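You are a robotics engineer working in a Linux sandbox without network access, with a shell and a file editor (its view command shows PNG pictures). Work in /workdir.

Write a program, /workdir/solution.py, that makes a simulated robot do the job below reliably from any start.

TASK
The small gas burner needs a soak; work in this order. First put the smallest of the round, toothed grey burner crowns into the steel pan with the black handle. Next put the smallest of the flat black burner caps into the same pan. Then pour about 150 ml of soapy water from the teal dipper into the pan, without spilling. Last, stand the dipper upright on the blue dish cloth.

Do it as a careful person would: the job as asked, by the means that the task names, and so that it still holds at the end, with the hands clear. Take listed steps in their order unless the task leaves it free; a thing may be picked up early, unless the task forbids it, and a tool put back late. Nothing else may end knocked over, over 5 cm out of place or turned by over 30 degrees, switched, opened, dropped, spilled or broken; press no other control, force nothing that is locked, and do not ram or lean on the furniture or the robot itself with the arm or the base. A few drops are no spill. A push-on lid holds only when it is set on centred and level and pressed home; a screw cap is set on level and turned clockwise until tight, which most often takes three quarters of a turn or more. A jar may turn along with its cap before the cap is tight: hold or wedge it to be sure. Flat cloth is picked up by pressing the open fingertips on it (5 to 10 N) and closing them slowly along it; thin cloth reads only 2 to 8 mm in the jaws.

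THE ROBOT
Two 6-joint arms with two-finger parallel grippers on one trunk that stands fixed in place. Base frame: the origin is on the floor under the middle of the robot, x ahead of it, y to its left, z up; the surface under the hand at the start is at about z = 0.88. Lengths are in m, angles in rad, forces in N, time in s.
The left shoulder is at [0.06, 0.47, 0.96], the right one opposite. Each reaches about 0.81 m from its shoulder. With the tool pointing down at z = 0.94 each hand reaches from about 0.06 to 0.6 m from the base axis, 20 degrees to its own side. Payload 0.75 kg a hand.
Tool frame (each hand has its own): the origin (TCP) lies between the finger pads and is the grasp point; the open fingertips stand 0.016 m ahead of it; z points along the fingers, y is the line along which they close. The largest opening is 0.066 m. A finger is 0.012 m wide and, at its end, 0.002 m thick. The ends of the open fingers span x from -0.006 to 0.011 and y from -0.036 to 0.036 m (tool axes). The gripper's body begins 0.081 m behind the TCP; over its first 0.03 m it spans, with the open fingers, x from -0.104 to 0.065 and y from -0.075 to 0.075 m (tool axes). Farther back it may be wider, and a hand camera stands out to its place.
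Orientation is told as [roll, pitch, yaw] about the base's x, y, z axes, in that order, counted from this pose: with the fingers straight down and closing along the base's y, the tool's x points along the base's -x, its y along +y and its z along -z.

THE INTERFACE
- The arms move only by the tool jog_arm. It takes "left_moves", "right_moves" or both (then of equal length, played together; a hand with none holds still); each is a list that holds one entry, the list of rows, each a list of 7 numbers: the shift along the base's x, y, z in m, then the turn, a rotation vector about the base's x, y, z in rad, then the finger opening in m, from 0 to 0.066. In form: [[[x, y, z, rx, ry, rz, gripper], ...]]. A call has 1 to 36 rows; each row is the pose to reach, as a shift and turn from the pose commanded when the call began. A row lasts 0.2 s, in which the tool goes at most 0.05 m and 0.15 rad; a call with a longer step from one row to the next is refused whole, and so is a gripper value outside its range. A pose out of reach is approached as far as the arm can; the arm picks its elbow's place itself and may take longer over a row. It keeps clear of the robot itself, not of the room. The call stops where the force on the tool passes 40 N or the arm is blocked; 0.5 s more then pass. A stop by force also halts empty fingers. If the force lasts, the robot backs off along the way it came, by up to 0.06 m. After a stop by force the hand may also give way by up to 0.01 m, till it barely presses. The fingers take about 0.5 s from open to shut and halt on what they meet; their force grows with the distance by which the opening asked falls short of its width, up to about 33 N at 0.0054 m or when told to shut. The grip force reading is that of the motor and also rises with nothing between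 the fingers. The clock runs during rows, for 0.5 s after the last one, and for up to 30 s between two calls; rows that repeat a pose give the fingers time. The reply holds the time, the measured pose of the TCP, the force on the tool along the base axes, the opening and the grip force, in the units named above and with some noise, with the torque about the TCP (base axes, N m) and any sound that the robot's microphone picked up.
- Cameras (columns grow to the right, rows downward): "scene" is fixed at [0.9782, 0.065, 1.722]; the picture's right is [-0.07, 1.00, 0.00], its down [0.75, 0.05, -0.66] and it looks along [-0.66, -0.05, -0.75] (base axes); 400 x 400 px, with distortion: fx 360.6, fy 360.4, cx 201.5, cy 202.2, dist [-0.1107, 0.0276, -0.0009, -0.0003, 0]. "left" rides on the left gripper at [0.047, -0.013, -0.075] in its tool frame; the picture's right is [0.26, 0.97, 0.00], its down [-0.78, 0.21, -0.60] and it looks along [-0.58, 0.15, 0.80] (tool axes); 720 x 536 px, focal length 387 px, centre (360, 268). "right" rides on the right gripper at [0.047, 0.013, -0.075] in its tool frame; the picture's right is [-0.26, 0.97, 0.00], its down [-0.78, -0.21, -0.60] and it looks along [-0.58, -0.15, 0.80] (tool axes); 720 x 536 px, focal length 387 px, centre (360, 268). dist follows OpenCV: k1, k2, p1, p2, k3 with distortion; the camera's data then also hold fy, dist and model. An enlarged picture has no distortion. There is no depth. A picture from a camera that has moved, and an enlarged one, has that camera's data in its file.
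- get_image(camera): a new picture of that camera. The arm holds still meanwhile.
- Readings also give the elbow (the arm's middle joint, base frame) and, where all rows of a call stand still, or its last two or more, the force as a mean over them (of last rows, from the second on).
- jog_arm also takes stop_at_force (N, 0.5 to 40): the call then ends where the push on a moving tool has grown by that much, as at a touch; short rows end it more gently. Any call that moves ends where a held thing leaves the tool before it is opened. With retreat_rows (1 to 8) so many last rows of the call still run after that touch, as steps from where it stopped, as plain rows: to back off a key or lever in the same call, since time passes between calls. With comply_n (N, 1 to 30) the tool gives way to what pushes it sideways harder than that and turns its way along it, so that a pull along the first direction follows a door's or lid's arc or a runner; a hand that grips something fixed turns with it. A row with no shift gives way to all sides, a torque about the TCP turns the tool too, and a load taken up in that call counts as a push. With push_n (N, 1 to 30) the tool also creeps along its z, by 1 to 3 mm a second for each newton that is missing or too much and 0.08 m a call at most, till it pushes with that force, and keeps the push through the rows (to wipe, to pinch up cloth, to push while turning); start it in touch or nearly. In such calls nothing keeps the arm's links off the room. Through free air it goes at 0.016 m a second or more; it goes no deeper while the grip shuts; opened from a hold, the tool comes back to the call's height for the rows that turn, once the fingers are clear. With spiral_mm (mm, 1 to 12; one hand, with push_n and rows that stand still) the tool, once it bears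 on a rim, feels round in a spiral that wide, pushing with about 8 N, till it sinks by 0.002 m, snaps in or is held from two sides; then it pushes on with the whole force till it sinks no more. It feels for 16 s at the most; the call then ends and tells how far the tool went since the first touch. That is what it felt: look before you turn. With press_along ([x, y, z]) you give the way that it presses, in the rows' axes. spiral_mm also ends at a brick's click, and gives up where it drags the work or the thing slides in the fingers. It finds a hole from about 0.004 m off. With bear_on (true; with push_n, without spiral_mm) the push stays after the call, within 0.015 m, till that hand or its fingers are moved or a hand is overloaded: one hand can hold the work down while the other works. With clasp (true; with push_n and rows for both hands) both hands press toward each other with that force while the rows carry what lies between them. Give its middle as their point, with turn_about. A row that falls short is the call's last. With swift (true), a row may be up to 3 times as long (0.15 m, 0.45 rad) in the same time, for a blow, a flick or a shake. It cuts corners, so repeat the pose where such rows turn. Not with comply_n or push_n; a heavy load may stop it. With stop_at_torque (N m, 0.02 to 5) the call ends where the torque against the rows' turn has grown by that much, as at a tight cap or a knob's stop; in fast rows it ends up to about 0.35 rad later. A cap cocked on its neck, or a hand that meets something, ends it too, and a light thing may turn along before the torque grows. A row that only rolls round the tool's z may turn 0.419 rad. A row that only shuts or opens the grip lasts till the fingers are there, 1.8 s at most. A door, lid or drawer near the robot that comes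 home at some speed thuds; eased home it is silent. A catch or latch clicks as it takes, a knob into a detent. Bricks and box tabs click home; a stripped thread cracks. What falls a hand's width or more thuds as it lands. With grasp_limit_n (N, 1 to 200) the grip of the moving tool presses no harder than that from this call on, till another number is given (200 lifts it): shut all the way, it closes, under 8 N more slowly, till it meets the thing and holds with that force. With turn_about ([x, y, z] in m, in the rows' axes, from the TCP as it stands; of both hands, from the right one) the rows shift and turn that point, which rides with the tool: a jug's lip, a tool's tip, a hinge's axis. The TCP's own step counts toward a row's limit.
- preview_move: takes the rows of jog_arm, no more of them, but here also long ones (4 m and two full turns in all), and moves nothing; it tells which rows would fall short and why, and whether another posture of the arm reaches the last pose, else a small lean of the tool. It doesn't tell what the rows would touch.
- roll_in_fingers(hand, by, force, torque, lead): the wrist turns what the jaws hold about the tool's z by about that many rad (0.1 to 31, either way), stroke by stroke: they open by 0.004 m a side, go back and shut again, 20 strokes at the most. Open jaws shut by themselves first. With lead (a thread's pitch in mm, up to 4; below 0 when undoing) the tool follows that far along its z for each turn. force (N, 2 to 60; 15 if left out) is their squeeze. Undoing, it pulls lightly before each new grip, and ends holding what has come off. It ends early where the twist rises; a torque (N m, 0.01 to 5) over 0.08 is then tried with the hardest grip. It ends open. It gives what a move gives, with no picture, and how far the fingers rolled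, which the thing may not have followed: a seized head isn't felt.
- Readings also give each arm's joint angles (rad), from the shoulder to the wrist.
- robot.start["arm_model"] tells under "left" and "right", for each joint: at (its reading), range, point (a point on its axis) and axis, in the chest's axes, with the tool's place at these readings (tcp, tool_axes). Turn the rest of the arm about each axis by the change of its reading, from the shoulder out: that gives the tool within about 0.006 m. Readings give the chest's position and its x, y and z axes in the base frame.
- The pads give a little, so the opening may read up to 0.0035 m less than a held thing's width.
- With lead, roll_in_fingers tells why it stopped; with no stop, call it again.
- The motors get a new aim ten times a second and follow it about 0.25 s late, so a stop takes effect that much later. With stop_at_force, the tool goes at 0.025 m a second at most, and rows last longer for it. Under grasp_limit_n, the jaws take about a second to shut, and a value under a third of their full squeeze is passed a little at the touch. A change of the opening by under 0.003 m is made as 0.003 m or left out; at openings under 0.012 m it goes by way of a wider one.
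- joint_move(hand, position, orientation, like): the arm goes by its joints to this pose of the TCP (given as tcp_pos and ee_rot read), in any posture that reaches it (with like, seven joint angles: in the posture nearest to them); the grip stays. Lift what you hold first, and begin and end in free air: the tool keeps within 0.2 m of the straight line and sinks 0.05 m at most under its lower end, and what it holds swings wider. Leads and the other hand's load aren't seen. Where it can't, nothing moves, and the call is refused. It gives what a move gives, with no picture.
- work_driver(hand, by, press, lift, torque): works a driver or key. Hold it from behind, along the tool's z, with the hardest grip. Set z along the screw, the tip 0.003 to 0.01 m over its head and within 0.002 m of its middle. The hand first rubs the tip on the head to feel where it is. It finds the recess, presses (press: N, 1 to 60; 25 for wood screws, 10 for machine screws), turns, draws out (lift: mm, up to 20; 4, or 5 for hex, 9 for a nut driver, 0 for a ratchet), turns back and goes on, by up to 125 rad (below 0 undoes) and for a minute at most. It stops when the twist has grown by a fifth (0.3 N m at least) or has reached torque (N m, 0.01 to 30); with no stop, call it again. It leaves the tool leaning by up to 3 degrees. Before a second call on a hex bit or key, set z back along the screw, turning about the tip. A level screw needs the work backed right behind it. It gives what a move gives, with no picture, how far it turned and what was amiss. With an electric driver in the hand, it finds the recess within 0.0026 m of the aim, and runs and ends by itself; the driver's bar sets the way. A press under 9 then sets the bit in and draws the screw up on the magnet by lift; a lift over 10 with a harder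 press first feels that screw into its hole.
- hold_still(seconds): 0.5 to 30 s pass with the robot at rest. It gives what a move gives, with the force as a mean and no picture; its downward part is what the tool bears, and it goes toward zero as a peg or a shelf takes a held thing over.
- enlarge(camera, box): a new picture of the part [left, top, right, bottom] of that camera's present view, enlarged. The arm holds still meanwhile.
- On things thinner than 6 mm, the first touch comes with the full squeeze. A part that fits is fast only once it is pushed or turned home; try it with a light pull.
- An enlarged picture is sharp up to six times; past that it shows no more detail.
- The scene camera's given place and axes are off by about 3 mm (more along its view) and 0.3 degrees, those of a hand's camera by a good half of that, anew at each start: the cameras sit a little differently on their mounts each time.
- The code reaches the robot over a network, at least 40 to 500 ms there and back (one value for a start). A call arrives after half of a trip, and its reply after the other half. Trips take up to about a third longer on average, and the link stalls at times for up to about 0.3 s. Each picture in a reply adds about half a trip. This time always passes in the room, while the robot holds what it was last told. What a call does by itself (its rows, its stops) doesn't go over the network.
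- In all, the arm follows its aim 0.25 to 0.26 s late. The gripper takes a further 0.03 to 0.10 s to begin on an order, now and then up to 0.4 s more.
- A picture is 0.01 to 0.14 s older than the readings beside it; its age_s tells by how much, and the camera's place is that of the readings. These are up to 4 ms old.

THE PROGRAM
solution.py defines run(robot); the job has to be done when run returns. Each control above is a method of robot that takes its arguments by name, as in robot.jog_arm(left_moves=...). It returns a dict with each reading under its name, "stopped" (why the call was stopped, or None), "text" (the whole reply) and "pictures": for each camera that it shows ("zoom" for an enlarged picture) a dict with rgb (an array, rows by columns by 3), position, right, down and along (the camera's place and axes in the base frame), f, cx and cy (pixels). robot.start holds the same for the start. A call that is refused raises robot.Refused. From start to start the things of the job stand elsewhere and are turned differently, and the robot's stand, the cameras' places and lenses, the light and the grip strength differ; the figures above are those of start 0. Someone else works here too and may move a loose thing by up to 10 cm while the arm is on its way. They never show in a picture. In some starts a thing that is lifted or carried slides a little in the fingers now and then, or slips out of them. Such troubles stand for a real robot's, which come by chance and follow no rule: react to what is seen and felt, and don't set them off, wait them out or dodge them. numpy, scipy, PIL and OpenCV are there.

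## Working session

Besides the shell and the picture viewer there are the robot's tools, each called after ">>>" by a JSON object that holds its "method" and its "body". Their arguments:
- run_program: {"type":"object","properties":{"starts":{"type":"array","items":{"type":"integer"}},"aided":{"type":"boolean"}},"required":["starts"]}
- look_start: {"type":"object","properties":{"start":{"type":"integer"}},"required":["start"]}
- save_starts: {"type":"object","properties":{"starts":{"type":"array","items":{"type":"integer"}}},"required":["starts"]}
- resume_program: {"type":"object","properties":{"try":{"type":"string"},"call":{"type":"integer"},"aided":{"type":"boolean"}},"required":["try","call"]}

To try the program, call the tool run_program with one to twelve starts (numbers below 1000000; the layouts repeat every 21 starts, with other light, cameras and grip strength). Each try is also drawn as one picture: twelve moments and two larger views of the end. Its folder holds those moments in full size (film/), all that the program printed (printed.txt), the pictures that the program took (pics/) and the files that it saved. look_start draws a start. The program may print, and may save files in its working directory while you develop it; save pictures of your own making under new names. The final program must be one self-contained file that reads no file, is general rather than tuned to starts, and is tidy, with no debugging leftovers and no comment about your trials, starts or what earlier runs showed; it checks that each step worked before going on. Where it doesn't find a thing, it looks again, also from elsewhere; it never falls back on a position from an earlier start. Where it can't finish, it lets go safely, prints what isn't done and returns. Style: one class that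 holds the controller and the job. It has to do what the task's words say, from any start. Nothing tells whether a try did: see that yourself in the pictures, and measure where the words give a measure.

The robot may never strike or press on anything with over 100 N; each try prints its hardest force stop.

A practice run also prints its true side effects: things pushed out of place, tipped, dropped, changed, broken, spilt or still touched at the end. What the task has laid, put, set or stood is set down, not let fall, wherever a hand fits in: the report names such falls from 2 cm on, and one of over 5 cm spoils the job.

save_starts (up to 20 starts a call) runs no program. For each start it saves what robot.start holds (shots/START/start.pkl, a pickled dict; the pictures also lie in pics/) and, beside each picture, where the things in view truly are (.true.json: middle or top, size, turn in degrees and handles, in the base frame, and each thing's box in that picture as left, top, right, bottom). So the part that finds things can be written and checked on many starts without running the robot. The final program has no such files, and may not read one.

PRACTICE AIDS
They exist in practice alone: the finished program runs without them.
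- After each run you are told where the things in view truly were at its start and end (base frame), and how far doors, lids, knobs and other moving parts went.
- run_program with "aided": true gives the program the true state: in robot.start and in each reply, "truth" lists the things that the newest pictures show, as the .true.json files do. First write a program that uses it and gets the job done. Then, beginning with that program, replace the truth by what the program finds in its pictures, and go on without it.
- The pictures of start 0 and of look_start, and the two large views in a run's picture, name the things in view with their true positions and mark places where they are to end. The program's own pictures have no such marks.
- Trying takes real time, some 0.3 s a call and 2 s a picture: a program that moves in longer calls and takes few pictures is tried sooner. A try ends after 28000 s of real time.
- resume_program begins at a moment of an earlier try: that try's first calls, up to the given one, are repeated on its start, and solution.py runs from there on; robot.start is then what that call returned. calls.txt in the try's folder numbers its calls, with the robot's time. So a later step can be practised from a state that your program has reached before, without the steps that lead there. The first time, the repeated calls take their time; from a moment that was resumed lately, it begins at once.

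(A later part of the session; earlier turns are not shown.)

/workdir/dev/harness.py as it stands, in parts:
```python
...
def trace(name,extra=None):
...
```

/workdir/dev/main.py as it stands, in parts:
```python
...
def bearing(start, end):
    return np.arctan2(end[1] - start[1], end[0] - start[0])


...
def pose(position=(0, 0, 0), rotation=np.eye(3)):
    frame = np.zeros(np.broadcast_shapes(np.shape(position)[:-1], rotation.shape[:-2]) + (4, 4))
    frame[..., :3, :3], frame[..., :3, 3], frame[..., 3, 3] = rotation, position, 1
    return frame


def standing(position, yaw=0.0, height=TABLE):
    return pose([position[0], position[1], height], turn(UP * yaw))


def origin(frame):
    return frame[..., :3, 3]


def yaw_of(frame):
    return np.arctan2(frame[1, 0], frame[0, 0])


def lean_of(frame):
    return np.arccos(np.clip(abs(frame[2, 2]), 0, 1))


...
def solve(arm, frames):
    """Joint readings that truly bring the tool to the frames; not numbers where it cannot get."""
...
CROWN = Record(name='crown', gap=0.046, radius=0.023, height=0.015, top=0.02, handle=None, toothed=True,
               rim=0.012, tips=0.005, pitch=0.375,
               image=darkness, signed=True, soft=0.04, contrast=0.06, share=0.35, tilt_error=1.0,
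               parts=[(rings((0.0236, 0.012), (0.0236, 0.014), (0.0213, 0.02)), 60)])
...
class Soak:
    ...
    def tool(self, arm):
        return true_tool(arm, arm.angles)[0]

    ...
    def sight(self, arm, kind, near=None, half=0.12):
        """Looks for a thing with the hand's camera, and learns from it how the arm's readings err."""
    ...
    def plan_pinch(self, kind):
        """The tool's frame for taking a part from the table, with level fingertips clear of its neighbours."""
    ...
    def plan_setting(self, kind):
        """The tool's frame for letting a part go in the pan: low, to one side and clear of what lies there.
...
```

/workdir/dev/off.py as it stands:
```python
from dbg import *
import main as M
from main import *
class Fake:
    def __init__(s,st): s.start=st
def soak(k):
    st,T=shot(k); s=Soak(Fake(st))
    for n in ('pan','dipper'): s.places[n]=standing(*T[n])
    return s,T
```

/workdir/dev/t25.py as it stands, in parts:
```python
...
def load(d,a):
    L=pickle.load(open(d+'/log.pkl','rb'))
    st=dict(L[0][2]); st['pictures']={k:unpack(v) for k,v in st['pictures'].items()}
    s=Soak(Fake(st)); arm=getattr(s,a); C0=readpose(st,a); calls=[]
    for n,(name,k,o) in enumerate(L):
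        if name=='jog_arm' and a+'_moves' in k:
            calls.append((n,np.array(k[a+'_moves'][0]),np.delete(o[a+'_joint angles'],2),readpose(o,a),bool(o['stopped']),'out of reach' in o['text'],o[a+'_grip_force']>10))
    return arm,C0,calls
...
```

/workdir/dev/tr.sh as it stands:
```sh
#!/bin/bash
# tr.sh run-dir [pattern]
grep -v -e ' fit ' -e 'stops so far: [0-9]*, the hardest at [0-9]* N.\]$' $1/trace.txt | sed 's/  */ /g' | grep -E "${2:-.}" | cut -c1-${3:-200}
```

```bash
cd /workdir; for r in 022_start52 022_start51 022_start40; do dev/tr.sh runs/$r '.' 230 | tail -12 | head -6; echo; done; sed -n 1,40p dev/t23.py
```

```text
 [225-225 t509 c0.0] move(left, <[0.5448 0.1503 0.9459] y153 l30.3>, 0.3, 0.004) -> None miss [ 0.4 1.9 -2. ] [0.1 0.2 0.2] F [3.7, -3.3, 0.9] m 0.64
 [226-226 t509 c0.1] watch_dipper() -> view D <[0.6282 0.1118 0.8833] y149 l0.2> tiltxy [0.2 0.1] true tilt 1 yaw 152.0 foot [0.884, 0.978] low 0.8831 dH [ 2.5 2.8 -1.2] gap 0.0186
 [227-227 t511 c0.0] move(left, <[0.5443 0.1493 0.9392] y154 l30.2>, 0.12) -> None miss [-1.1 -2.4 1.7] [-0.1 0. -0.3] F [2.6, -1.2, 2.0] m 0.64
 [228-228 t511 c0.1] watch_dipper() -> view D <[0.627 0.1078 0.8806] y150 l0.1> tiltxy [0. 0.1] true tilt 1 yaw 152.0 foot [0.881, 0.974] low 0.8805 dH [ 2.5 2.9 -1.3] gap 0.0186
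 [229-229 t513 c0.0] grip(left, 0.066) -> None gap 0.0658 F [6.8, -4.3, 4.3] z 0.9416
 [230-230 t517 c0.0] move(left, <[0.5023 0.1748 1.0274] y154 l30.9>, 0.5) -> None miss [-0.1 -0.6 15.5] [-0.9 -1. 0.2] F [16.2, -10.4, 2.5] m 0.89

 [157-157 t312 c0.1] watch_dipper() -> view D <[0.6424 0.117 0.8887] y150 l1.4> tiltxy [-1.4 0. ] true tilt 2 yaw 149.0 foot [0.879, 0.983] low 0.8873 dH [ 1.5 8.1 -2.7] gap 0.0187
 [158-158 t312 c0.1] watch_dipper() -> view D <[0.6421 0.117 0.8891] y150 l1.5> tiltxy [-1.5 0.2] true tilt 2 yaw 149.0 foot [0.879, 0.983] low 0.8876 dH [ 1.2 9.3 -2.5] gap 0.0187
 [159-159 t314 c0.0] move(left, <[0.5615 0.1606 0.9336] y149 l25.6>, 0.12) -> None miss [ 0.9 -0.6 2.9] [-0.2 -0.6 0.2] F [-9.7, 7.7, 1.1] m 0.59
 [160-160 t314 c0.1] watch_dipper() -> view D <[0.6434 0.1156 0.8898] y151 l4.5> tiltxy [-4.4 1. ] true tilt 1 yaw 149.0 foot [0.88, 0.974] low 0.8854 dH [-0.8 10. -1.8] gap 0.0185
 [161-161 t316 c0.0] grip(left, 0.066) -> None gap 0.0659 F [1.9, -2.3, 1.5] z 0.9363
 [162-162 t320 c0.0] move(left, <[0.5234 0.1811 1.0262] y149 l26.0>, 0.5) -> None miss [1.3 2.6 3.7] [ 0.4 -0.4 -0.3] F [11.3, -6.9, -2.7] m 0.80

 [203-203 t441 c0.0] move(left, <[0.5536 0.206 0.9504] y151 l38.0>, 0.3, 0.004) -> None miss [ 0.3 -0.6 1.1] [-0.2 -0.1 0.2] F [1.7, -0.9, 3.6] m 0.81
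 [204-204 t441 c0.0] watch_dipper() -> view D <[0.6342 0.1621 0.8866] y150 l0.0> tiltxy [-0. 0.] true tilt 1 yaw 150.0 foot [0.883, 0.977] low 0.8866 dH [ 4.4 -1.2 2.6] gap 0.0215
 [205-205 t443 c0.0] move(left, <[0.5536 0.2051 0.9439] y151 l38.2>, 0.12) -> None miss [1.2 0.9 2.9] [-0.2 -0.5 -0.1] F [0.4, -1.3, 9.9] m 0.80
 [206-206 t443 c0.1] watch_dipper() -> view D <[0.6354 0.1624 0.8827] y150 l0.5> tiltxy [-0.5 -0.1] true tilt 1 yaw 150.0 foot [0.878, 0.974] low 0.8823 dH [ 4. -1.8 2.7] gap 0.0215
 [207-207 t446 c0.0] grip(left, 0.066) -> None gap 0.0659 F [0.9, 0.0, 0.9] z 0.9464
 [208-208 t449 c0.0] move(left, <[0.5015 0.2391 1.0245] y151 l38.6>, 0.5) -> None miss [ 2.6 1.5 12.7] [-0.3 -1.2 0.2] F [14.3, -9.5, 0.7] m 1.09

from off import *
import sys
r=sys.argv[1]; lo,hi=int(sys.argv[2]),int(sys.argv[3])
J=pickle.load(open(f'/workdir/runs/{r}/jogs.pkl','rb'))
np.set_printoptions(precision=1,suppress=True,linewidth=200)
for n,name,hold,a0,ask0,sl0,path,a1,ask1,sl1 in J:
    if lo<=n<=hi:
        print(n,name,hold,len(path),'want',(path[-1]-a0)*1e3,'miss',(a1-path[-1])*1e3,'| q2 lag',round((ask0-a0)[1]*1e3),'->',round((ask1-a1)[1]*1e3),'slack',round(sl0[1]*1e3),'->',round(sl1[1]*1e3),'| q3 lag',round((ask0-a0)[2]*1e3),'->',round((ask1-a1)[2]*1e3),'slack',round(sl0[2]*1e3),'->',round(sl1[2]*1e3))
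        if len(sys.argv)>4: print('    q2',((path[:,1]-a0[1])*1e3).round().astype(int).tolist())
```

```bash
cd /workdir/dev; cat t15.py; cat t22.py; python t15.py 2>&1 | cut -c1-220 | head -70
```

```text
from off import *
import time,sys
for k in map(int,sys.argv[1:]):
    s,T=soak(k); a=s.right; out=[]; t0=time.time()
    for n in('crown','cap'):
        if n in T: s.places[n]=standing(T[n][0])
    for kind in (CROWN,CAP):
        P=s.places[kind.name]; pin=s.plan_pinch(kind); tool=pose(origin(P))@pin; s.hold=inv(tool)@P; del s.places[kind.name]; a.gap=kind.gap; a.holding=kind
        a.angles=solve(a,pose(UP*.025)@tool)[0]
        G=s.plan_setting(kind); obj=G@s.hold; r=s.room_for_load(G)
        sep=apart(obj,s.places['crown']) if kind is CAP else 0
        mid=(origin(s.places['pan'])-origin(obj))*[1,1,0]
        path,low=s.low_way(pose(.7*mid+UP*.03)@G)
        fr=true_tool(a,path); o=origin(fr@s.hold)
        dense=true_tool(a,np.vstack([np.linspace(x,y,5) for x,y in zip(path,path[1:])]))
        s_=s.room_for_load(dense)
        out.append(f"p{np.degrees(np.arcsin(tool[2,0])):.0f} at {((origin(obj)-origin(s.places['pan']))*1000).round()} L{np.degrees(lean_of(G)):.0f} room {1000*r:.0f} sep {1000*sep:.0f} n{len(path)} low{low} hop {norm(np.diff(o[low:],axis=0),axis=1).sum():.2f} top {o[:,2].max()-.88:.3f} end {o[-1,2]-.884:.3f} wayroom {1000*s_.min():.0f} q3 {path[:,2].min():.2f} roll {path[0,5]:.1f}>{path[-1,5]:.1f}")
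        s.places[kind.name]=standing(origin(obj),0,.884)
    print(k,' | '.join(out))
from off import *
import sys,glob,os
for d in sorted(sum([glob.glob(f'/workdir/runs/{p}*') for p in sys.argv[1:]],[])):
    if not os.path.exists(d+'/log.pkl'): continue
    L=pickle.load(open(d+'/log.pkl','rb')); last={}; pan=None; out=[]; seen=0; tl=None; t=0
    for n,(name,k,o) in enumerate(L):
        t=o.get('time_s',t)
        T={x['name']:x for x in o.get('truth',[])}
        if 'milk pan' in T: p=T['milk pan']; pan=np.array(p['handles'][0])-.16*heading(np.radians(p['yaw']))
        if 'water dipper' in T and T['water dipper'].get('tilt',0)>22 and tl is None: tl=t; out.append(f'POUR@{n}')
        if o.get('right_grip_force',0)>10: continue
        for nm in ('crown','cap'):
            x=T.get('small burner '+nm)
            if x is None or pan is None or norm((x['centre']-pan)[:2])>.06: continue
            v=np.r_[(np.array(x['centre'])-pan)[:2]*1000,(x['centre'][2]-.88)*1000,x['yaw'],x['tilt']].round()
            if nm=='cap' and tl: seen=t-tl
            if nm not in last or np.abs(v-last[nm]).max()>2.5: out.append(f'{nm}@{n}'+(f'(+{t-tl:.0f}s)' if tl else '')+str(v.astype(int).tolist())); last[nm]=v
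    if tl: print(d[-11:],' '.join(out),f'| cap seen till +{seen:.0f}, end +{t-tl:.0f}')
```

```bash
cd /workdir/dev; python t22.py 019 020 021 022 | cut -c1-330; python - <<'E'
from off import *
for k in range(21):
    s,T=soak(k); p=origin(s.places['pan']); a=s.right
    print(k,p[:2].round(3),round(norm((p-a.points[1])[:2]),3),'out',round(np.degrees(bearing(a.points[1],p))),'handle',round(np.degrees(yaw_of(s.places['pan']))),'crown',T['crown'][0][:2].round(2) if 'crown' in T else None,'cap',T['cap'][0][:2].round(2) if 'cap' in T else None, 'pour az',round(np.degrees(0)))
print(a.points,a.tool)
E
```

```text
019_start23 POUR@48 | cap seen till +0, end +30
019_start26 POUR@47 | cap seen till +0, end +43
019_start42 POUR@50 | cap seen till +0, end +41
019_start44 POUR@49 | cap seen till +0, end +41
019_start45 POUR@51 | cap seen till +0, end +44
019_start46 POUR@50 | cap seen till +0, end +38
019_start47 POUR@49 | cap seen till +0, end +38
019_start48 POUR@48 | cap seen till +0, end +36
020_start40 crown@44[6, -34, 138, -165, 4] crown@47[16, -24, 107, -165, 4] crown@51[32, -6, 15, -165, 0] cap@77[-30, 10, 140, 43, 22] cap@81[-21, 18, 110, 43, 22] cap@85[-3, 34, 7, 45, 0] POUR@133 crown@173(+81s)[34, -14, 17, -165, 29] cap@173(+81s)[8, 12, 15, 31, 162] | cap seen till +87, end +87
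020_start49 crown@53[9, -32, 142, -65, 4] crown@55[15, -25, 106, -65, 4] crown@58[33, -6, 15, -65, 0] cap@83[-28, 6, 139, 175, 22] cap@86[-19, 15, 108, 175, 21] cap@91[-2, 35, 7, 175, 0] POUR@137 | cap seen till +57, end +57
020_start50 crown@41[-3, -50, 139, 17, 1] crown@43[6, -43, 106, 17, 1] crown@46[25, -24, 15, 18, 0] cap@71[-38, -11, 138, 21, 13] cap@74[-29, -3, 108, 20, 13] cap@79[-12, 17, 7, 20, 0] POUR@122 | cap seen till +90, end +90
020_start52 crown@43[-41, -2, 139, 2, 2] crown@47[-33, 5, 106, 1, 1] crown@50[-15, 23, 15, 2, 0] cap@76[-11, -53, 138, 86, 13] cap@80[-4, -43, 106, 86, 13] cap@84[17, -27, 7, 86, 0] POUR@128 cap@149(+54s)[19, -24, 7, 84, 0] | cap seen till +90, end +90
020_start53 crown@43[-5, -57, 135, -57, 1] crown@45[0, -46, 107, -56, 2] crown@50[18, -29, 15, -57, 0] cap@72[-42, -2, 140, -53, 17] cap@74[-34, 5, 106, -52, 18] cap@77[-16, 20, 7, -53, 0] POUR@123 | cap seen till +85, end +85
020_start54 crown@39[-42, 1, 140, -121, 1] crown@41[-36, 9, 105, -121, 2] crown@46[-17, 28, 15, -121, 0] cap@72[-20, -49, 137, 91, 17] cap@75[-12, -42, 105, 91, 17] cap@79[6, -22, 7, 92, 0] POUR@123 | cap seen till +127, end +127
020_start55 crown@39[-35, -5, 138, -150, 3] crown@42[-33, 4, 106, -151, 3] crown@46[-13, 24, 15, -151, 0] cap@70[-5, -44, 139, 55, 17] cap@73[4, -34, 105, 55, 17] cap@76[13, -26, 7, 56, 0] POUR@121 | cap seen till +92, end +92
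022_start40 crown@45[-15, 31, 15, -44, 0] cap@118[33, 1, 7, 122, 0] POUR@167 | cap seen till +89, end +89
022_start48 crown@48[4, 25, 15, -44, 0] crown@113[3, 25, 17, -48, 29] cap@113[-11, -5, 16, -102, 20] POUR@152 crown@153(+5s)[3, 24, 17, -51, 28] | cap seen till +51, end +51
022_start51 crown@49[-16, 27, 15, -157, 0] cap@75[26, -14, 7, -147, 0] POUR@120 | cap seen till +88, end +88
022_start52 crown@116[-18, 32, 15, 10, 0] cap@143[29, -6, 7, 117, 0] POUR@189 crown@219(+68s)[-10, 36, 15, 1, 0] cap@219(+68s)[-15, -17, 7, -134, 0] | cap seen till +92, end +92
022_start55 crown@46[-13, 24, 15, -152, 0] cap@102[20, -14, 7, -19, 180] POUR@145 cap@146(+5s)[24, -13, 7, 147, 0] | cap seen till +93, end +93
022_start57 crown@123[2, 31, 15, 18, 0] crown@156[-1, 33, 17, 23, 29] cap@156[0, -25, 7, -132, 0] POUR@200 crown@201(+5s)[-2, 33, 15, 26, 0] | cap seen till +88, end +88
0 [0.417 0.   ] 0.59 out 53 handle -171 crown [ 0.31 -0.32] cap [ 0.34 -0.18] pour az 0
1 [ 0.44 -0.06] 0.559 out 47 handle 0 crown [ 0.34 -0.26] cap [ 0.46 -0.2 ] pour az 0
2 [ 0.44 -0.06] 0.559 out 47 handle 0 crown [ 0.28 -0.22] cap [ 0.44 -0.24] pour az 0
3 [ 0.44 -0.06] 0.559 out 47 handle 0 crown [ 0.26 -0.13] cap [ 0.39 -0.27] pour az 0
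4 [ 0.427 -0.034] 0.569 out 50 handle -170 crown [ 0.47 -0.21] cap [ 0.4 -0.3] pour az 0
5 [ 0.44 -0.06] 0.559 out 47 handle 0 crown [ 0.28 -0.1 ] cap [ 0.4 -0.3] pour az 0
6 [0.44 0.04] 0.636 out 53 handle 0 crown [ 0.34 -0.08] cap [ 0.48 -0.23] pour az 0
7 [ 0.44 -0.01] 0.597 out 50 handle 0 crown [ 0.27 -0.1 ] cap [ 0.42 -0.24] pour az 0
8 [ 0.44 -0.06] 0.559 out 47 handle 0 crown [ 0.44 -0.2 ] cap [ 0.49 -0.29] pour az 0
9 [ 0.44 -0.06] 0.559 out 47 handle 0 crown [ 0.31 -0.14] cap [ 0.44 -0.2 ] pour az 0
10 [ 0.44 -0.06] 0.559 out 47 handle 0 crown [ 0.32 -0.12] cap [ 0.33 -0.27] pour az 0
11 [ 0.44 -0.06] 0.559 out 47 handle 0 crown [ 0.36 -0.32] cap [ 0.48 -0.35] pour az 0
12 [ 0.421 -0.088] 0.525 out 47 handle -151 crown [ 0.3  -0.32] cap [ 0.49 -0.33] pour az 0
13 [ 0.44 -0.06] 0.559 out 47 handle 0 crown [ 0.36 -0.27] cap [ 0.46 -0.29] pour az 0
14 [ 0.44 -0.06] 0.559 out 47 handle 0 crown [ 0.27 -0.1 ] cap [ 0.41 -0.26] pour az 0
15 [0.44 0.04] 0.636 out 53 handle 0 crown [ 0.31 -0.1 ] cap [ 0.4  -0.19] pour az 0
16 [ 0.435 -0.002] 0.6 out 51 handle 170 crown [ 0.45 -0.21] cap [ 0.37 -0.24] pour az 0
17 [ 0.44 -0.06] 0.559 out 47 handle 0 crown [ 0.39 -0.22] cap [ 0.37 -0.3 ] pour az 0
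18 [ 0.44 -0.01] 0.597 out 50 handle 0 crown [ 0.36 -0.24] cap [ 0.44 -0.21] pour az 0
19 [ 0.44 -0.01] 0.597 out 50 handle 0 crown [ 0.38 -0.17] cap [ 0.49 -0.16] pour az 0
20 [ 0.407 -0.081] 0.521 out 48 handle 3 crown [ 0.43 -0.32] cap [ 0.4  -0.22] pour az 0
[[ 0.0601 -0.4698  0.912 ]
 [ 0.0601 -0.4698  0.96  ]
 [ 0.0998 -0.4241  1.2598]
 [ 0.2224 -0.2827  1.3305]
 [ 0.2838 -0.2121  1.3658]
 [ 0.283  -0.2127  1.2611]] [[-1.     -0.0024 -0.0064  0.2824]
 [-0.0024  1.     -0.0062 -0.2133]
 [ 0.0064 -0.0062 -1.      1.1661]
 [ 0.      0.      0.      1.    ]]
```

```bash
cd /workdir/dev; time python t15.py 0 1 3 6 12 15 2>&1 | cut -c1-300; python - <<'E'
from off import *
s,T=soak(1); a=s.right; print(a.limits)
for n in('crown','cap'): s.places[n]=standing(T[n][0])
kind=CROWN
P=s.places[kind.name]; pin=s.plan_pinch(kind); tool=pose(origin(P))@pin; s.hold=inv(tool)@P; del s.places[kind.name]; a.gap=kind.gap; a.holding=kind
G=s.plan_setting(kind); print(G.round(3),solve(a,G),tool.round(3),solve(a,tool))
E
```

```text
0 p21 at [-12.  29.   9.] L26 room 1 sep 0 n51 low38 hop 0.20 top 0.097 end 0.035 wayroom 13 q3 0.70 roll 0.0>1.9 | p0 at [ 6. 15. 31.] L13 room 2 sep 24 n51 low31 hop 0.16 top 0.099 end 0.057 wayroom 22 q3 0.74 roll 0.8>2.9
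1 p21 at [ 28. -15.   8.] L21 room 2 sep 0 n51 low32 hop 0.24 top 0.098 end 0.034 wayroom 15 q3 0.75 roll 0.5>-1.7 | p-7 at [-18.  16.  16.] L13 room 2 sep 56 n51 low7 hop 0.26 top 0.103 end 0.042 wayroom 13 q3 0.55 roll -1.0>1.5
3 p21 at [ 23. -22.   8.] L21 room 2 sep 0 n51 low5 hop 0.30 top 0.097 end 0.034 wayroom 15 q3 0.54 roll -0.4>-1.5 | p0 at [-7. 23. 13.] L13 room 0 sep 54 n51 low33 hop 0.19 top 0.099 end 0.039 wayroom 13 q3 0.83 roll 0.3>2.0
6 p21 at [26. 11. 14.] L30 room 1 sep 0 n51 low29 hop 0.17 top 0.097 end 0.040 wayroom 13 q3 0.79 roll -1.6>-2.4 | p0 at [ 9.  7. 29.] L26 room -0 sep 17 n51 low36 hop 0.23 top 0.105 end 0.055 wayroom 14 q3 0.68 roll -0.0>-2.8
12 p21 at [ 28. -15.   8.] L21 room 2 sep 0 n51 low34 hop 0.24 top 0.097 end 0.034 wayroom 15 q3 1.03 roll 0.0>-1.6 | p0 at [-24.  -1.  13.] L13 room 0 sep 54 n51 low35 hop 0.22 top 0.100 end 0.039 wayroom 13 q3 0.51 roll 0.1>0.7
15 p21 at [ 3. 28. 14.] L30 room 1 sep 0 n51 low31 hop 0.22 top 0.098 end 0.040 wayroom 13 q3 0.69 roll -0.9>2.4 | p0 at [ 6. 15. 29.] L26 room -0 sep 13 n51 low35 hop 0.17 top 0.105 end 0.055 wayroom 15 q3 0.71 roll -0.1>2.8
[[-2.9643 -1.7251  0.36   -2.9643 -1.7426 -2.9643]
 [ 2.9643  1.1317  3.0167  2.9643  2.1091  2.9643]]
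[[ 0.823 -0.467  0.324  0.465]
 [-0.435 -0.884 -0.171 -0.073]
 [ 0.366  0.    -0.931  0.909]
 [ 0.     0.     0.     1.   ]] [[ 0.9028  0.7701  0.9326 -0.3765  1.3815 -1.6927]] [[-0.931  0.    -0.366  0.347]
 [ 0.     1.     0.    -0.26 ]
 [ 0.366  0.    -0.931  0.901]
 [ 0.     0.     0.     1.   ]] [[0.5275 0.322  1.7317 0.1879 1.4192 0.467 ]]
real	0m9.595s
user	0m8.915s
sys	0m0.785s
```

```bash
cd /workdir/dev; grep -n -i -B1 -A14 "def plan_setting" main_v1.py | head -60; grep -n -i "lean\|camera" panset.py | head -20; ls ../runs/022_start51/ ../runs/022_start51/film; cat show.py
```

```text
723-
724:    def plan_setting(self, kind):
725-        """The tool's frame for letting a part go just over the pan's floor, beside what lies there already.
726-        The hand leans so that its fingers, which widen upward, stay clear of the rim."""
727-        arm, pan = self.right, origin(self.places['pan'])
728-        aside = np.arctan2(*(pan - arm.points[1])[1::-1]) + np.pi / 2
729-        other = self.places.get('crown') if kind is CAP else None
730-        directions = aside + (np.array([0, np.pi]) if other is None else np.arange(12) * np.pi / 6)
731-        spots = np.vstack([heading(directions) * radius for radius in (0, 0.012, 0.02, 0.026, 0.032)])
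732-        worth = norm(spots, axis=1) if other is None else np.minimum(norm((pan + spots - origin(other))[:, :2], axis=1), 0.057)
733-        leans = np.array([[x, y, 0] for x in np.arange(-4, 5) * 0.09 for y in np.arange(-4, 5) * 0.09 if np.hypot(x, y) < 0.37])
734-        rotations = (turn(leans)[:, None] @ turn(np.arange(18)[:, None] * UP * np.pi / 9) @ TOOL_DOWN).reshape(-1, 3, 3)
735-        body = np.vstack([hand(2 * kind.radius + 0.006), apply(self.hold, rings((kind.radius, kind.top - 0.012 * (kind is CROWN)), (0.01, 0), count=12))])
736-        turned = pose(-rotations @ origin(self.hold) * [1, 1, 0], rotations)
737-        turned[:, 2, 3] = TABLE + PAN.floor + 0.004 - apply(turned, body)[..., 2].min(1)
738-        frames = np.array([pose(pan * [1, 1, 0] + spot) @ turned for spot in spots])
14:        if 'zoom' in o.get('pictures',{}) and k.get('camera')=='scene' and 'pan' in T:
../runs/022_start51/:
calls.txt
film
film.png
fits.pkl
jogs.pkl
log.pkl
pics
printed.txt
solution.py
trace.txt

../runs/022_start51/film:
00_0s.png
01_9s.png
02_20s.png
03_45s.png
04_69s.png
05_95s.png
06_117s.png
07_157s.png
08_197s.png
09_250s.png
10_295s.png
11_327s.png
# show.py run pic... : pictures with the fits drawn in
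from off import *
import sys
r=sys.argv[1]; L=pickle.load(open(f'/workdir/runs/{r}/log.pkl','rb')); F=pickle.load(open(f'/workdir/runs/{r}/fits.pkl','rb'))
ims=[]
for n in map(int,sys.argv[2:]):
    p=unpack(list(L[n][2]['pictures'].values())[0]); v=view_of(p); im=p['rgb'].copy(); row=1; label(im,n)
    for f in F:
        if f[0]==n and f[1]!='end':
            v.frame=f[2]; dots(im,outline(v,f[4],KINDS[f[1]].parts)[1],[(255,0,0),(0,255,0),(255,255,0),(255,0,255)][(row-1)%4]); label(im,f'{f[1]} {f[5]:.2f}',row); row+=1
    ims.append(im)
tile(ims,min(3,len(ims)),w=600)
```

View /workdir/runs/022_start51/film.png

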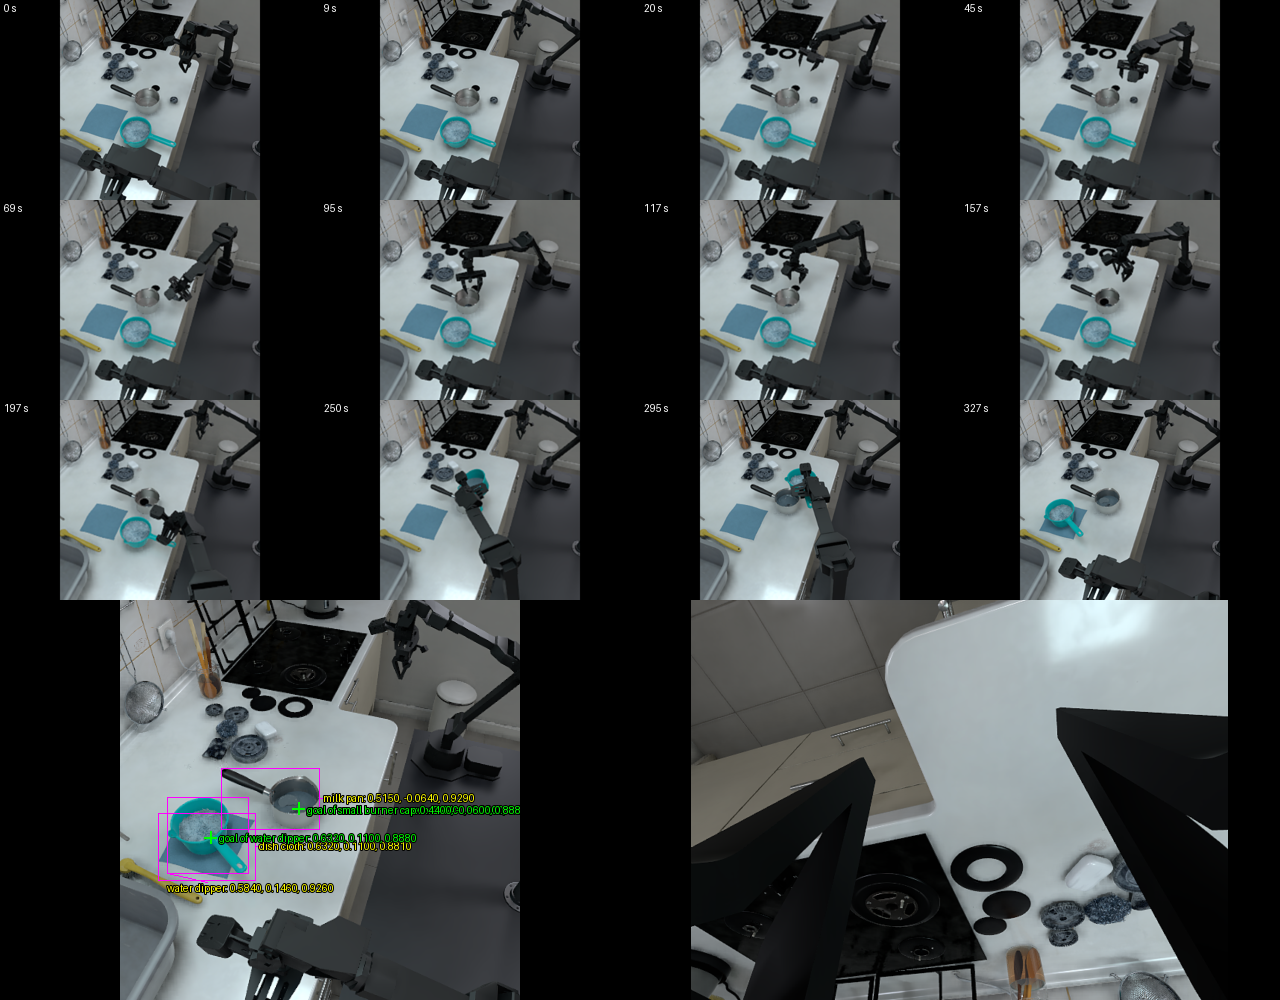

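```bash
cd /workdir; for r in runs/020_* runs/022_*; do echo $r; grep -E "lies_in_pan\(crown|fit crown|grip\(right, 0.05" $r/trace.txt | sed 's/  */ /g' | grep -B3 "lies_in_pan(crown) -> True" | cut -c1-200 | tail -3; done
```

```text
runs/020_start40
 . fit crown pic 57 <[0.4244 0.0052 0.8848] y0 l7.6> share 0.25
 . fit crown pic 57 <[0.4057 0.0112 0.891 ] y0 l8.3> share 0.24
 [53-57 t118 c0.5] lies_in_pan(crown) -> True err [ 2.7 -0.2 -1. ] yaw 0.0 true rel [32. -6. 5.] tilt 0 pan [ 0.44 -0.01 0.88]
runs/020_start49
 . fit crown pic 64 <[ 0.429 -0.0061 0.883 ] y-0 l9.5> share 0.27
 . fit crown pic 64 <[ 0.4115 -0.0004 0.8865] y0 l3.8> share 0.26
 [60-64 t127 c0.5] lies_in_pan(crown) -> True err [ 5.8 -13.6 -1. ] yaw 0.0 true rel [33. -6. 5.] tilt 0 pan [ 0.44 -0.01 0.88]
runs/020_start50
 . fit crown pic 51 <[ 0.4226 -0.0443 0.8842] y-0 l3.9> share 0.23
 . fit crown pic 51 <[ 0.4023 -0.0416 0.8878] y0 l3.8> share 0.25
 [48-51 t111 c0.5] lies_in_pan(crown) -> True err [-1.9 -3.2 -1. ] yaw 0.0 true rel [ 25. -24. 5.] tilt 0 pan [ 0.44 -0.06 0.88]
runs/020_start51
 . fit crown pic 55 <[ 0.4499 -0.0874 0.8927] y-0 l9.7> share 0.28
 . fit crown pic 55 <[ 0.397 -0.103 0.885] y-1 l18.7> share 0.22
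 [51-55 t110 c0.5] lies_in_pan(crown) -> True err [ 9.1 -0.3 -1. ] yaw 0.0 true rel [-17. 31. 5.] tilt 0 pan [ 0.44 -0.061 0.88 ]
runs/020_start52
 . fit crown pic 56 <[ 0.3879 -0.1077 0.8844] y-0 l10.5> share 0.22
 . fit crown pic 56 <[ 0.4464 -0.0928 0.883 ] y-0 l2.5> share 0.23
 [52-56 t122 c0.4] lies_in_pan(crown) -> True err [-1.1 -1.6 -1. ] yaw 0.0 true rel [-15. 23. 5.] tilt 0 pan [ 0.44 -0.06 0.88]
runs/020_start53
 . fit crown pic 55 <[ 0.3811 -0.111 0.887 ] y-1 l14.5> share 0.28
 . fit crown pic 55 <[ 0.416 -0.0474 0.8803] y-1 l14.7> share 0.30
 [52-55 t103 c0.5] lies_in_pan(crown) -> True err [-8.4 -3.4 -1. ] yaw 0.0 true rel [ 18. -29. 5.] tilt 0 pan [ 0.44 -0.06 0.88]
runs/020_start54
 . fit crown pic 52 <[ 0.4038 -0.0673 0.8949] y-0 l7.2> share 0.62
 . fit crown pic 52 <[ 0.4235 -0.1192 0.8933] y1 l12.1> share 0.28
 [48-52 t106 c0.4] lies_in_pan(crown) -> True err [ 2.6 -2.7 -1. ] yaw 0.0 true rel [-16.9 28.4 5. ] tilt 0 pan [ 0.4219 -0.0864 0.88 ]
runs/020_start55
 . fit crown pic 52 <[ 0.3836 -0.0988 0.8855] y-0 l8.6> share 0.27
 . fit crown pic 52 <[ 0.437 -0.0855 0.8942] y-0 l9.7> share 0.33
 [48-52 t103 c0.5] lies_in_pan(crown) -> True err [-9. 9.9 -1. ] yaw 0.0 true rel [-13. 24. 5.] tilt 0 pan [ 0.44 -0.06 0.88]
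runs/022_start40
 . fit crown pic 51 <[ 0.3932 -0.0617 0.8837] y-2 l21.9> share 0.27
 . fit crown pic 51 <[ 0.4503 -0.039 0.8826] y0 l7.2> share 0.23
 [47-51 t100 c0.8] lies_in_pan(crown) -> True err [ 6.7 -4.5 -1. ] yaw 0.0 true rel [-15. 31. 5.] tilt 0 pan [ 0.44 -0.01 0.88]
runs/022_start48
 . fit crown pic 54 <[0.4582 0.0815 0.8761] y0 l22.7> share 0.30
 . fit crown pic 54 <[0.4103 0.0553 0.882 ] y-1 l14.5> share 0.35
 [50-54 t117 c0.7] lies_in_pan(crown) -> True err [ 4.7 0.6 -1. ] yaw 0.0 true rel [ 4. 24.8 5. ] tilt 0 pan [0.441 0.0392 0.88 ]
runs/022_start51
 . fit crown pic 55 <[ 0.4489 -0.0884 0.8927] y-0 l7.7> share 0.30
 . fit crown pic 55 <[ 0.3959 -0.1019 0.8814] y-2 l21.4> share 0.25
 [51-55 t106 c0.6] lies_in_pan(crown) -> True err [11.8 1.1 -1. ] yaw 0.0 true rel [-17. 27. 5.] tilt 0 pan [ 0.44 -0.06 0.88]
runs/022_start52
 . fit crown pic 122 <[ 0.3851 -0.1101 0.8901] y-1 l17.7> share 0.23
 . fit crown pic 122 <[ 0.4421 -0.0949 0.8883] y0 l5.8> share 0.27
 [118-122 t286 c0.6] lies_in_pan(crown) -> True err [ 0.7 -8.9 -1. ] yaw 0.0 true rel [-18. 31. 5.] tilt 0 pan [ 0.44 -0.06 0.88]
runs/022_start55
 . fit crown pic 52 <[ 0.3852 -0.0978 0.8774] y0 l9.4> share 0.23
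 . fit crown pic 52 <[ 0.4421 -0.0813 0.8855] y-0 l2.2> share 0.25
 [48-52 t102 c0.6] lies_in_pan(crown) -> True err [-9.5 6.5 -1. ] yaw 0.0 true rel [-13. 24. 5.] tilt 0 pan [ 0.44 -0.06 0.88]
runs/022_start57
 . fit crown pic 129 <[ 0.3854 -0.008 0.9047] y-0 l9.8> share 0.25
 . fit crown pic 129 <[0.4485 0.0098 0.8826] y-0 l10.0> share 0.35
 [125-129 t296 c0.6] lies_in_pan(crown) -> True err [-0.4 1.9 -1. ] yaw 0.0 true rel [ 2. 30. 5.] tilt 0 pan [0.44 0.04 0.88]
```

```bash
cd /workdir/dev; cat > t31.py <<'E'
from off import *
import sys,glob,re
np.set_printoptions(precision=1,suppress=True,linewidth=200)
for d in sorted(sum([glob.glob(f'/workdir/runs/{p}*') for p in sys.argv[1:]],[])):
    T=open(d+'/trace.txt').read().split('\n'); F=pickle.load(open(d+'/fits.pkl','rb'))
    for i,l in enumerate(T):
        m=re.search(r'\[(\d+)-(\d+) .*lies_in_pan\((\w+)\) -> True err \[(.*?)\].*true rel \[(.*?)\].* pan \[(.*?)\]',l)
        if not m: continue
        n=int(m[2]); k=m[3]; err,rel,pan=[np.array(m[j].split(),float) for j in (4,5,6)]
        f=max([f for f in F if f[0]==n and f[1]==k],key=lambda f:f[5])
        s=[x for x in T[:i] if 'sight(right, pan)' in x][-1]; pe=np.array(re.search(r'err \[(.*?)\]',s)[1].split(),float)
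        seen=(origin(f[4])-pan)*1000-rel
        print(d[-11:],k,'rel',rel[:2],'pan err',pe[:2],'| used-pan',(err-pe)[:2],'| seen-pan',(seen-pe)[:2],'z %.1f lean %.0f share %.2f'%(seen[2],np.degrees(lean_of(f[4])),f[5]), s.split('->')[1][:6])
E
python t31.py 020 022
```

```text
020_start40 crown rel [32. -6.] pan err [ 2.1 -1.3] | used-pan [0.6 1.1] | seen-pan [-1.8 -1.7] z 4.5 lean 12 share 0.70  True 
020_start40 cap rel [-3.1 34.4] pan err [ 3. -0.] | used-pan [-0.5 -3.5] | seen-pan [ 1.  -2.1] z -0.2 lean 1 share 0.95  True 
020_start49 crown rel [33. -6.] pan err [  6.  -14.3] | used-pan [-0.2  0.7] | seen-pan [-1.  1.] z 1.5 lean 10 share 0.70  True 
020_start49 cap rel [-2.  35.2] pan err [  6.  -12.6] | used-pan [ 0.4 -0.7] | seen-pan [2.8 0.6] z -1.8 lean 1 share 1.00  True 
020_start50 crown rel [ 25. -24.] pan err [-3.1 -3.7] | used-pan [1.2 0.5] | seen-pan [-1.1 -0.6] z 2.8 lean 10 share 0.87  True 
020_start50 cap rel [-12.  17.] pan err [-3.1 -4.5] | used-pan [3.4 1.5] | seen-pan [2.6 1.8] z -3.3 lean 1 share 1.00  True 
020_start51 crown rel [-17.  31.] pan err [7.2 5. ] | used-pan [ 1.9 -5.3] | seen-pan [-1.8 -8.4] z 8.6 lean 10 share 0.58  True 
020_start51 cap rel [ 25. -15.] pan err [5.8 2.7] | used-pan [ 4.4 -1.1] | seen-pan [3.2 0.6] z -0.5 lean 0 share 1.00  True 
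020_start52 crown rel [-15.  23.] pan err [-2.  -4.1] | used-pan [0.9 2.5] | seen-pan [ 2.6 -3.3] z 4.1 lean 13 share 0.80  True 
020_start52 cap rel [ 18. -27.] pan err [-1.4 -4.3] | used-pan [-0.2  3.5] | seen-pan [0.9 0.1] z -0.8 lean 1 share 1.00  True 
020_start53 crown rel [ 18. -29.] pan err [-8.3 -5.3] | used-pan [-0.1  1.9] | seen-pan [0.5 0.4] z 3.1 lean 3 share 0.90  True 
020_start53 cap rel [-16.  20.] pan err [-8.7 -6.5] | used-pan [5.  0.7] | seen-pan [2.7 1.6] z -1.2 lean 1 share 1.00  True 
020_start54 crown rel [-16.9  28.4] pan err [ 1.  -1.4] | used-pan [ 1.6 -1.3] | seen-pan [-2.2 -7.9] z 9.9 lean 7 share 0.62  True 
020_start54 cap rel [  6.1 -21.6] pan err [ 0.2 -2.1] | used-pan [ 3.5 -1.4] | seen-pan [3.5 2.3] z -2.7 lean 0 share 1.00  True 
020_start55 crown rel [-13.  24.] pan err [-6.8  6.1] | used-pan [-2.2  3.8] | seen-pan [ 2.5 -3.3] z 4.8 lean 17 share 0.62  True 
020_start55 cap rel [ 13. -26.] pan err [-7.3  6.6] | used-pan [2.4 1.5] | seen-pan [2.4 1.5] z -0.7 lean 1 share 1.00  True 
022_start40 crown rel [-15.  31.] pan err [ 2.  -1.7] | used-pan [ 4.7 -2.8] | seen-pan [ -5.4 -15.3] z -0.7 lean 24 share 0.68  True 
022_start40 cap rel [33.  1.] pan err [ 0.7 -2.7] | used-pan [1.4 2.2] | seen-pan [3.  1.8] z 0.1 lean 1 share 1.00  True 
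022_start48 crown rel [ 4.  24.8] pan err [2.4 0.6] | used-pan [2.3 0. ] | seen-pan [ 4.1 -0.4] z -2.9 lean 14 share 0.68  True 
022_start48 cap rel [-11.   -5.2] pan err [2.7 0.7] | used-pan [3.6 1.1] | seen-pan [3.6 1.1] z 4.1 lean 10 share 0.60  True 
022_start51 crown rel [-17.  27.] pan err [7.3 3.4] | used-pan [ 4.5 -2.3] | seen-pan [ 1.6 -5.4] z 5.8 lean 13 share 0.63  True 
022_start51 cap rel [ 26. -14.] pan err [6.9 3.3] | used-pan [1.6 0.2] | seen-pan [2.1 1.3] z -0.8 lean 0 share 1.00  True 
022_start52 crown rel [-18.  31.] pan err [-1.5 -3.9] | used-pan [ 2.2 -5. ] | seen-pan [ -5.3 -16.6] z 8.2 lean 15 share 0.60  True 
022_start52 cap rel [29. -6.] pan err [-1.8 -4.4] | used-pan [-0.2 -0.9] | seen-pan [ 2.4 -0.1] z -2.2 lean 1 share 1.00  True 
022_start55 crown rel [-13.  24.] pan err [-7.6  7.2] | used-pan [-1.9 -0.7] | seen-pan [ 1.4 -4.2] z 5.0 lean 15 share 0.60  True 
022_start55 cap rel [ 20. -14.] pan err [-7.8  6.7] | used-pan [3.3 1.2] | seen-pan [3.3 1.2] z -0.8 lean 0 share 0.95  True 
022_start57 crown rel [ 2. 30.] pan err [-4.1 -1.6] | used-pan [3.7 3.5] | seen-pan [4.2 0.1] z -1.5 lean 11 share 0.73  True 
022_start57 cap rel [ -0.  -24.8] pan err [-0.6  3.1] | used-pan [ 0.8 -0.8] | seen-pan [ 0.8 -0.8] z -4.1 lean 0 share 0.63  True 
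```

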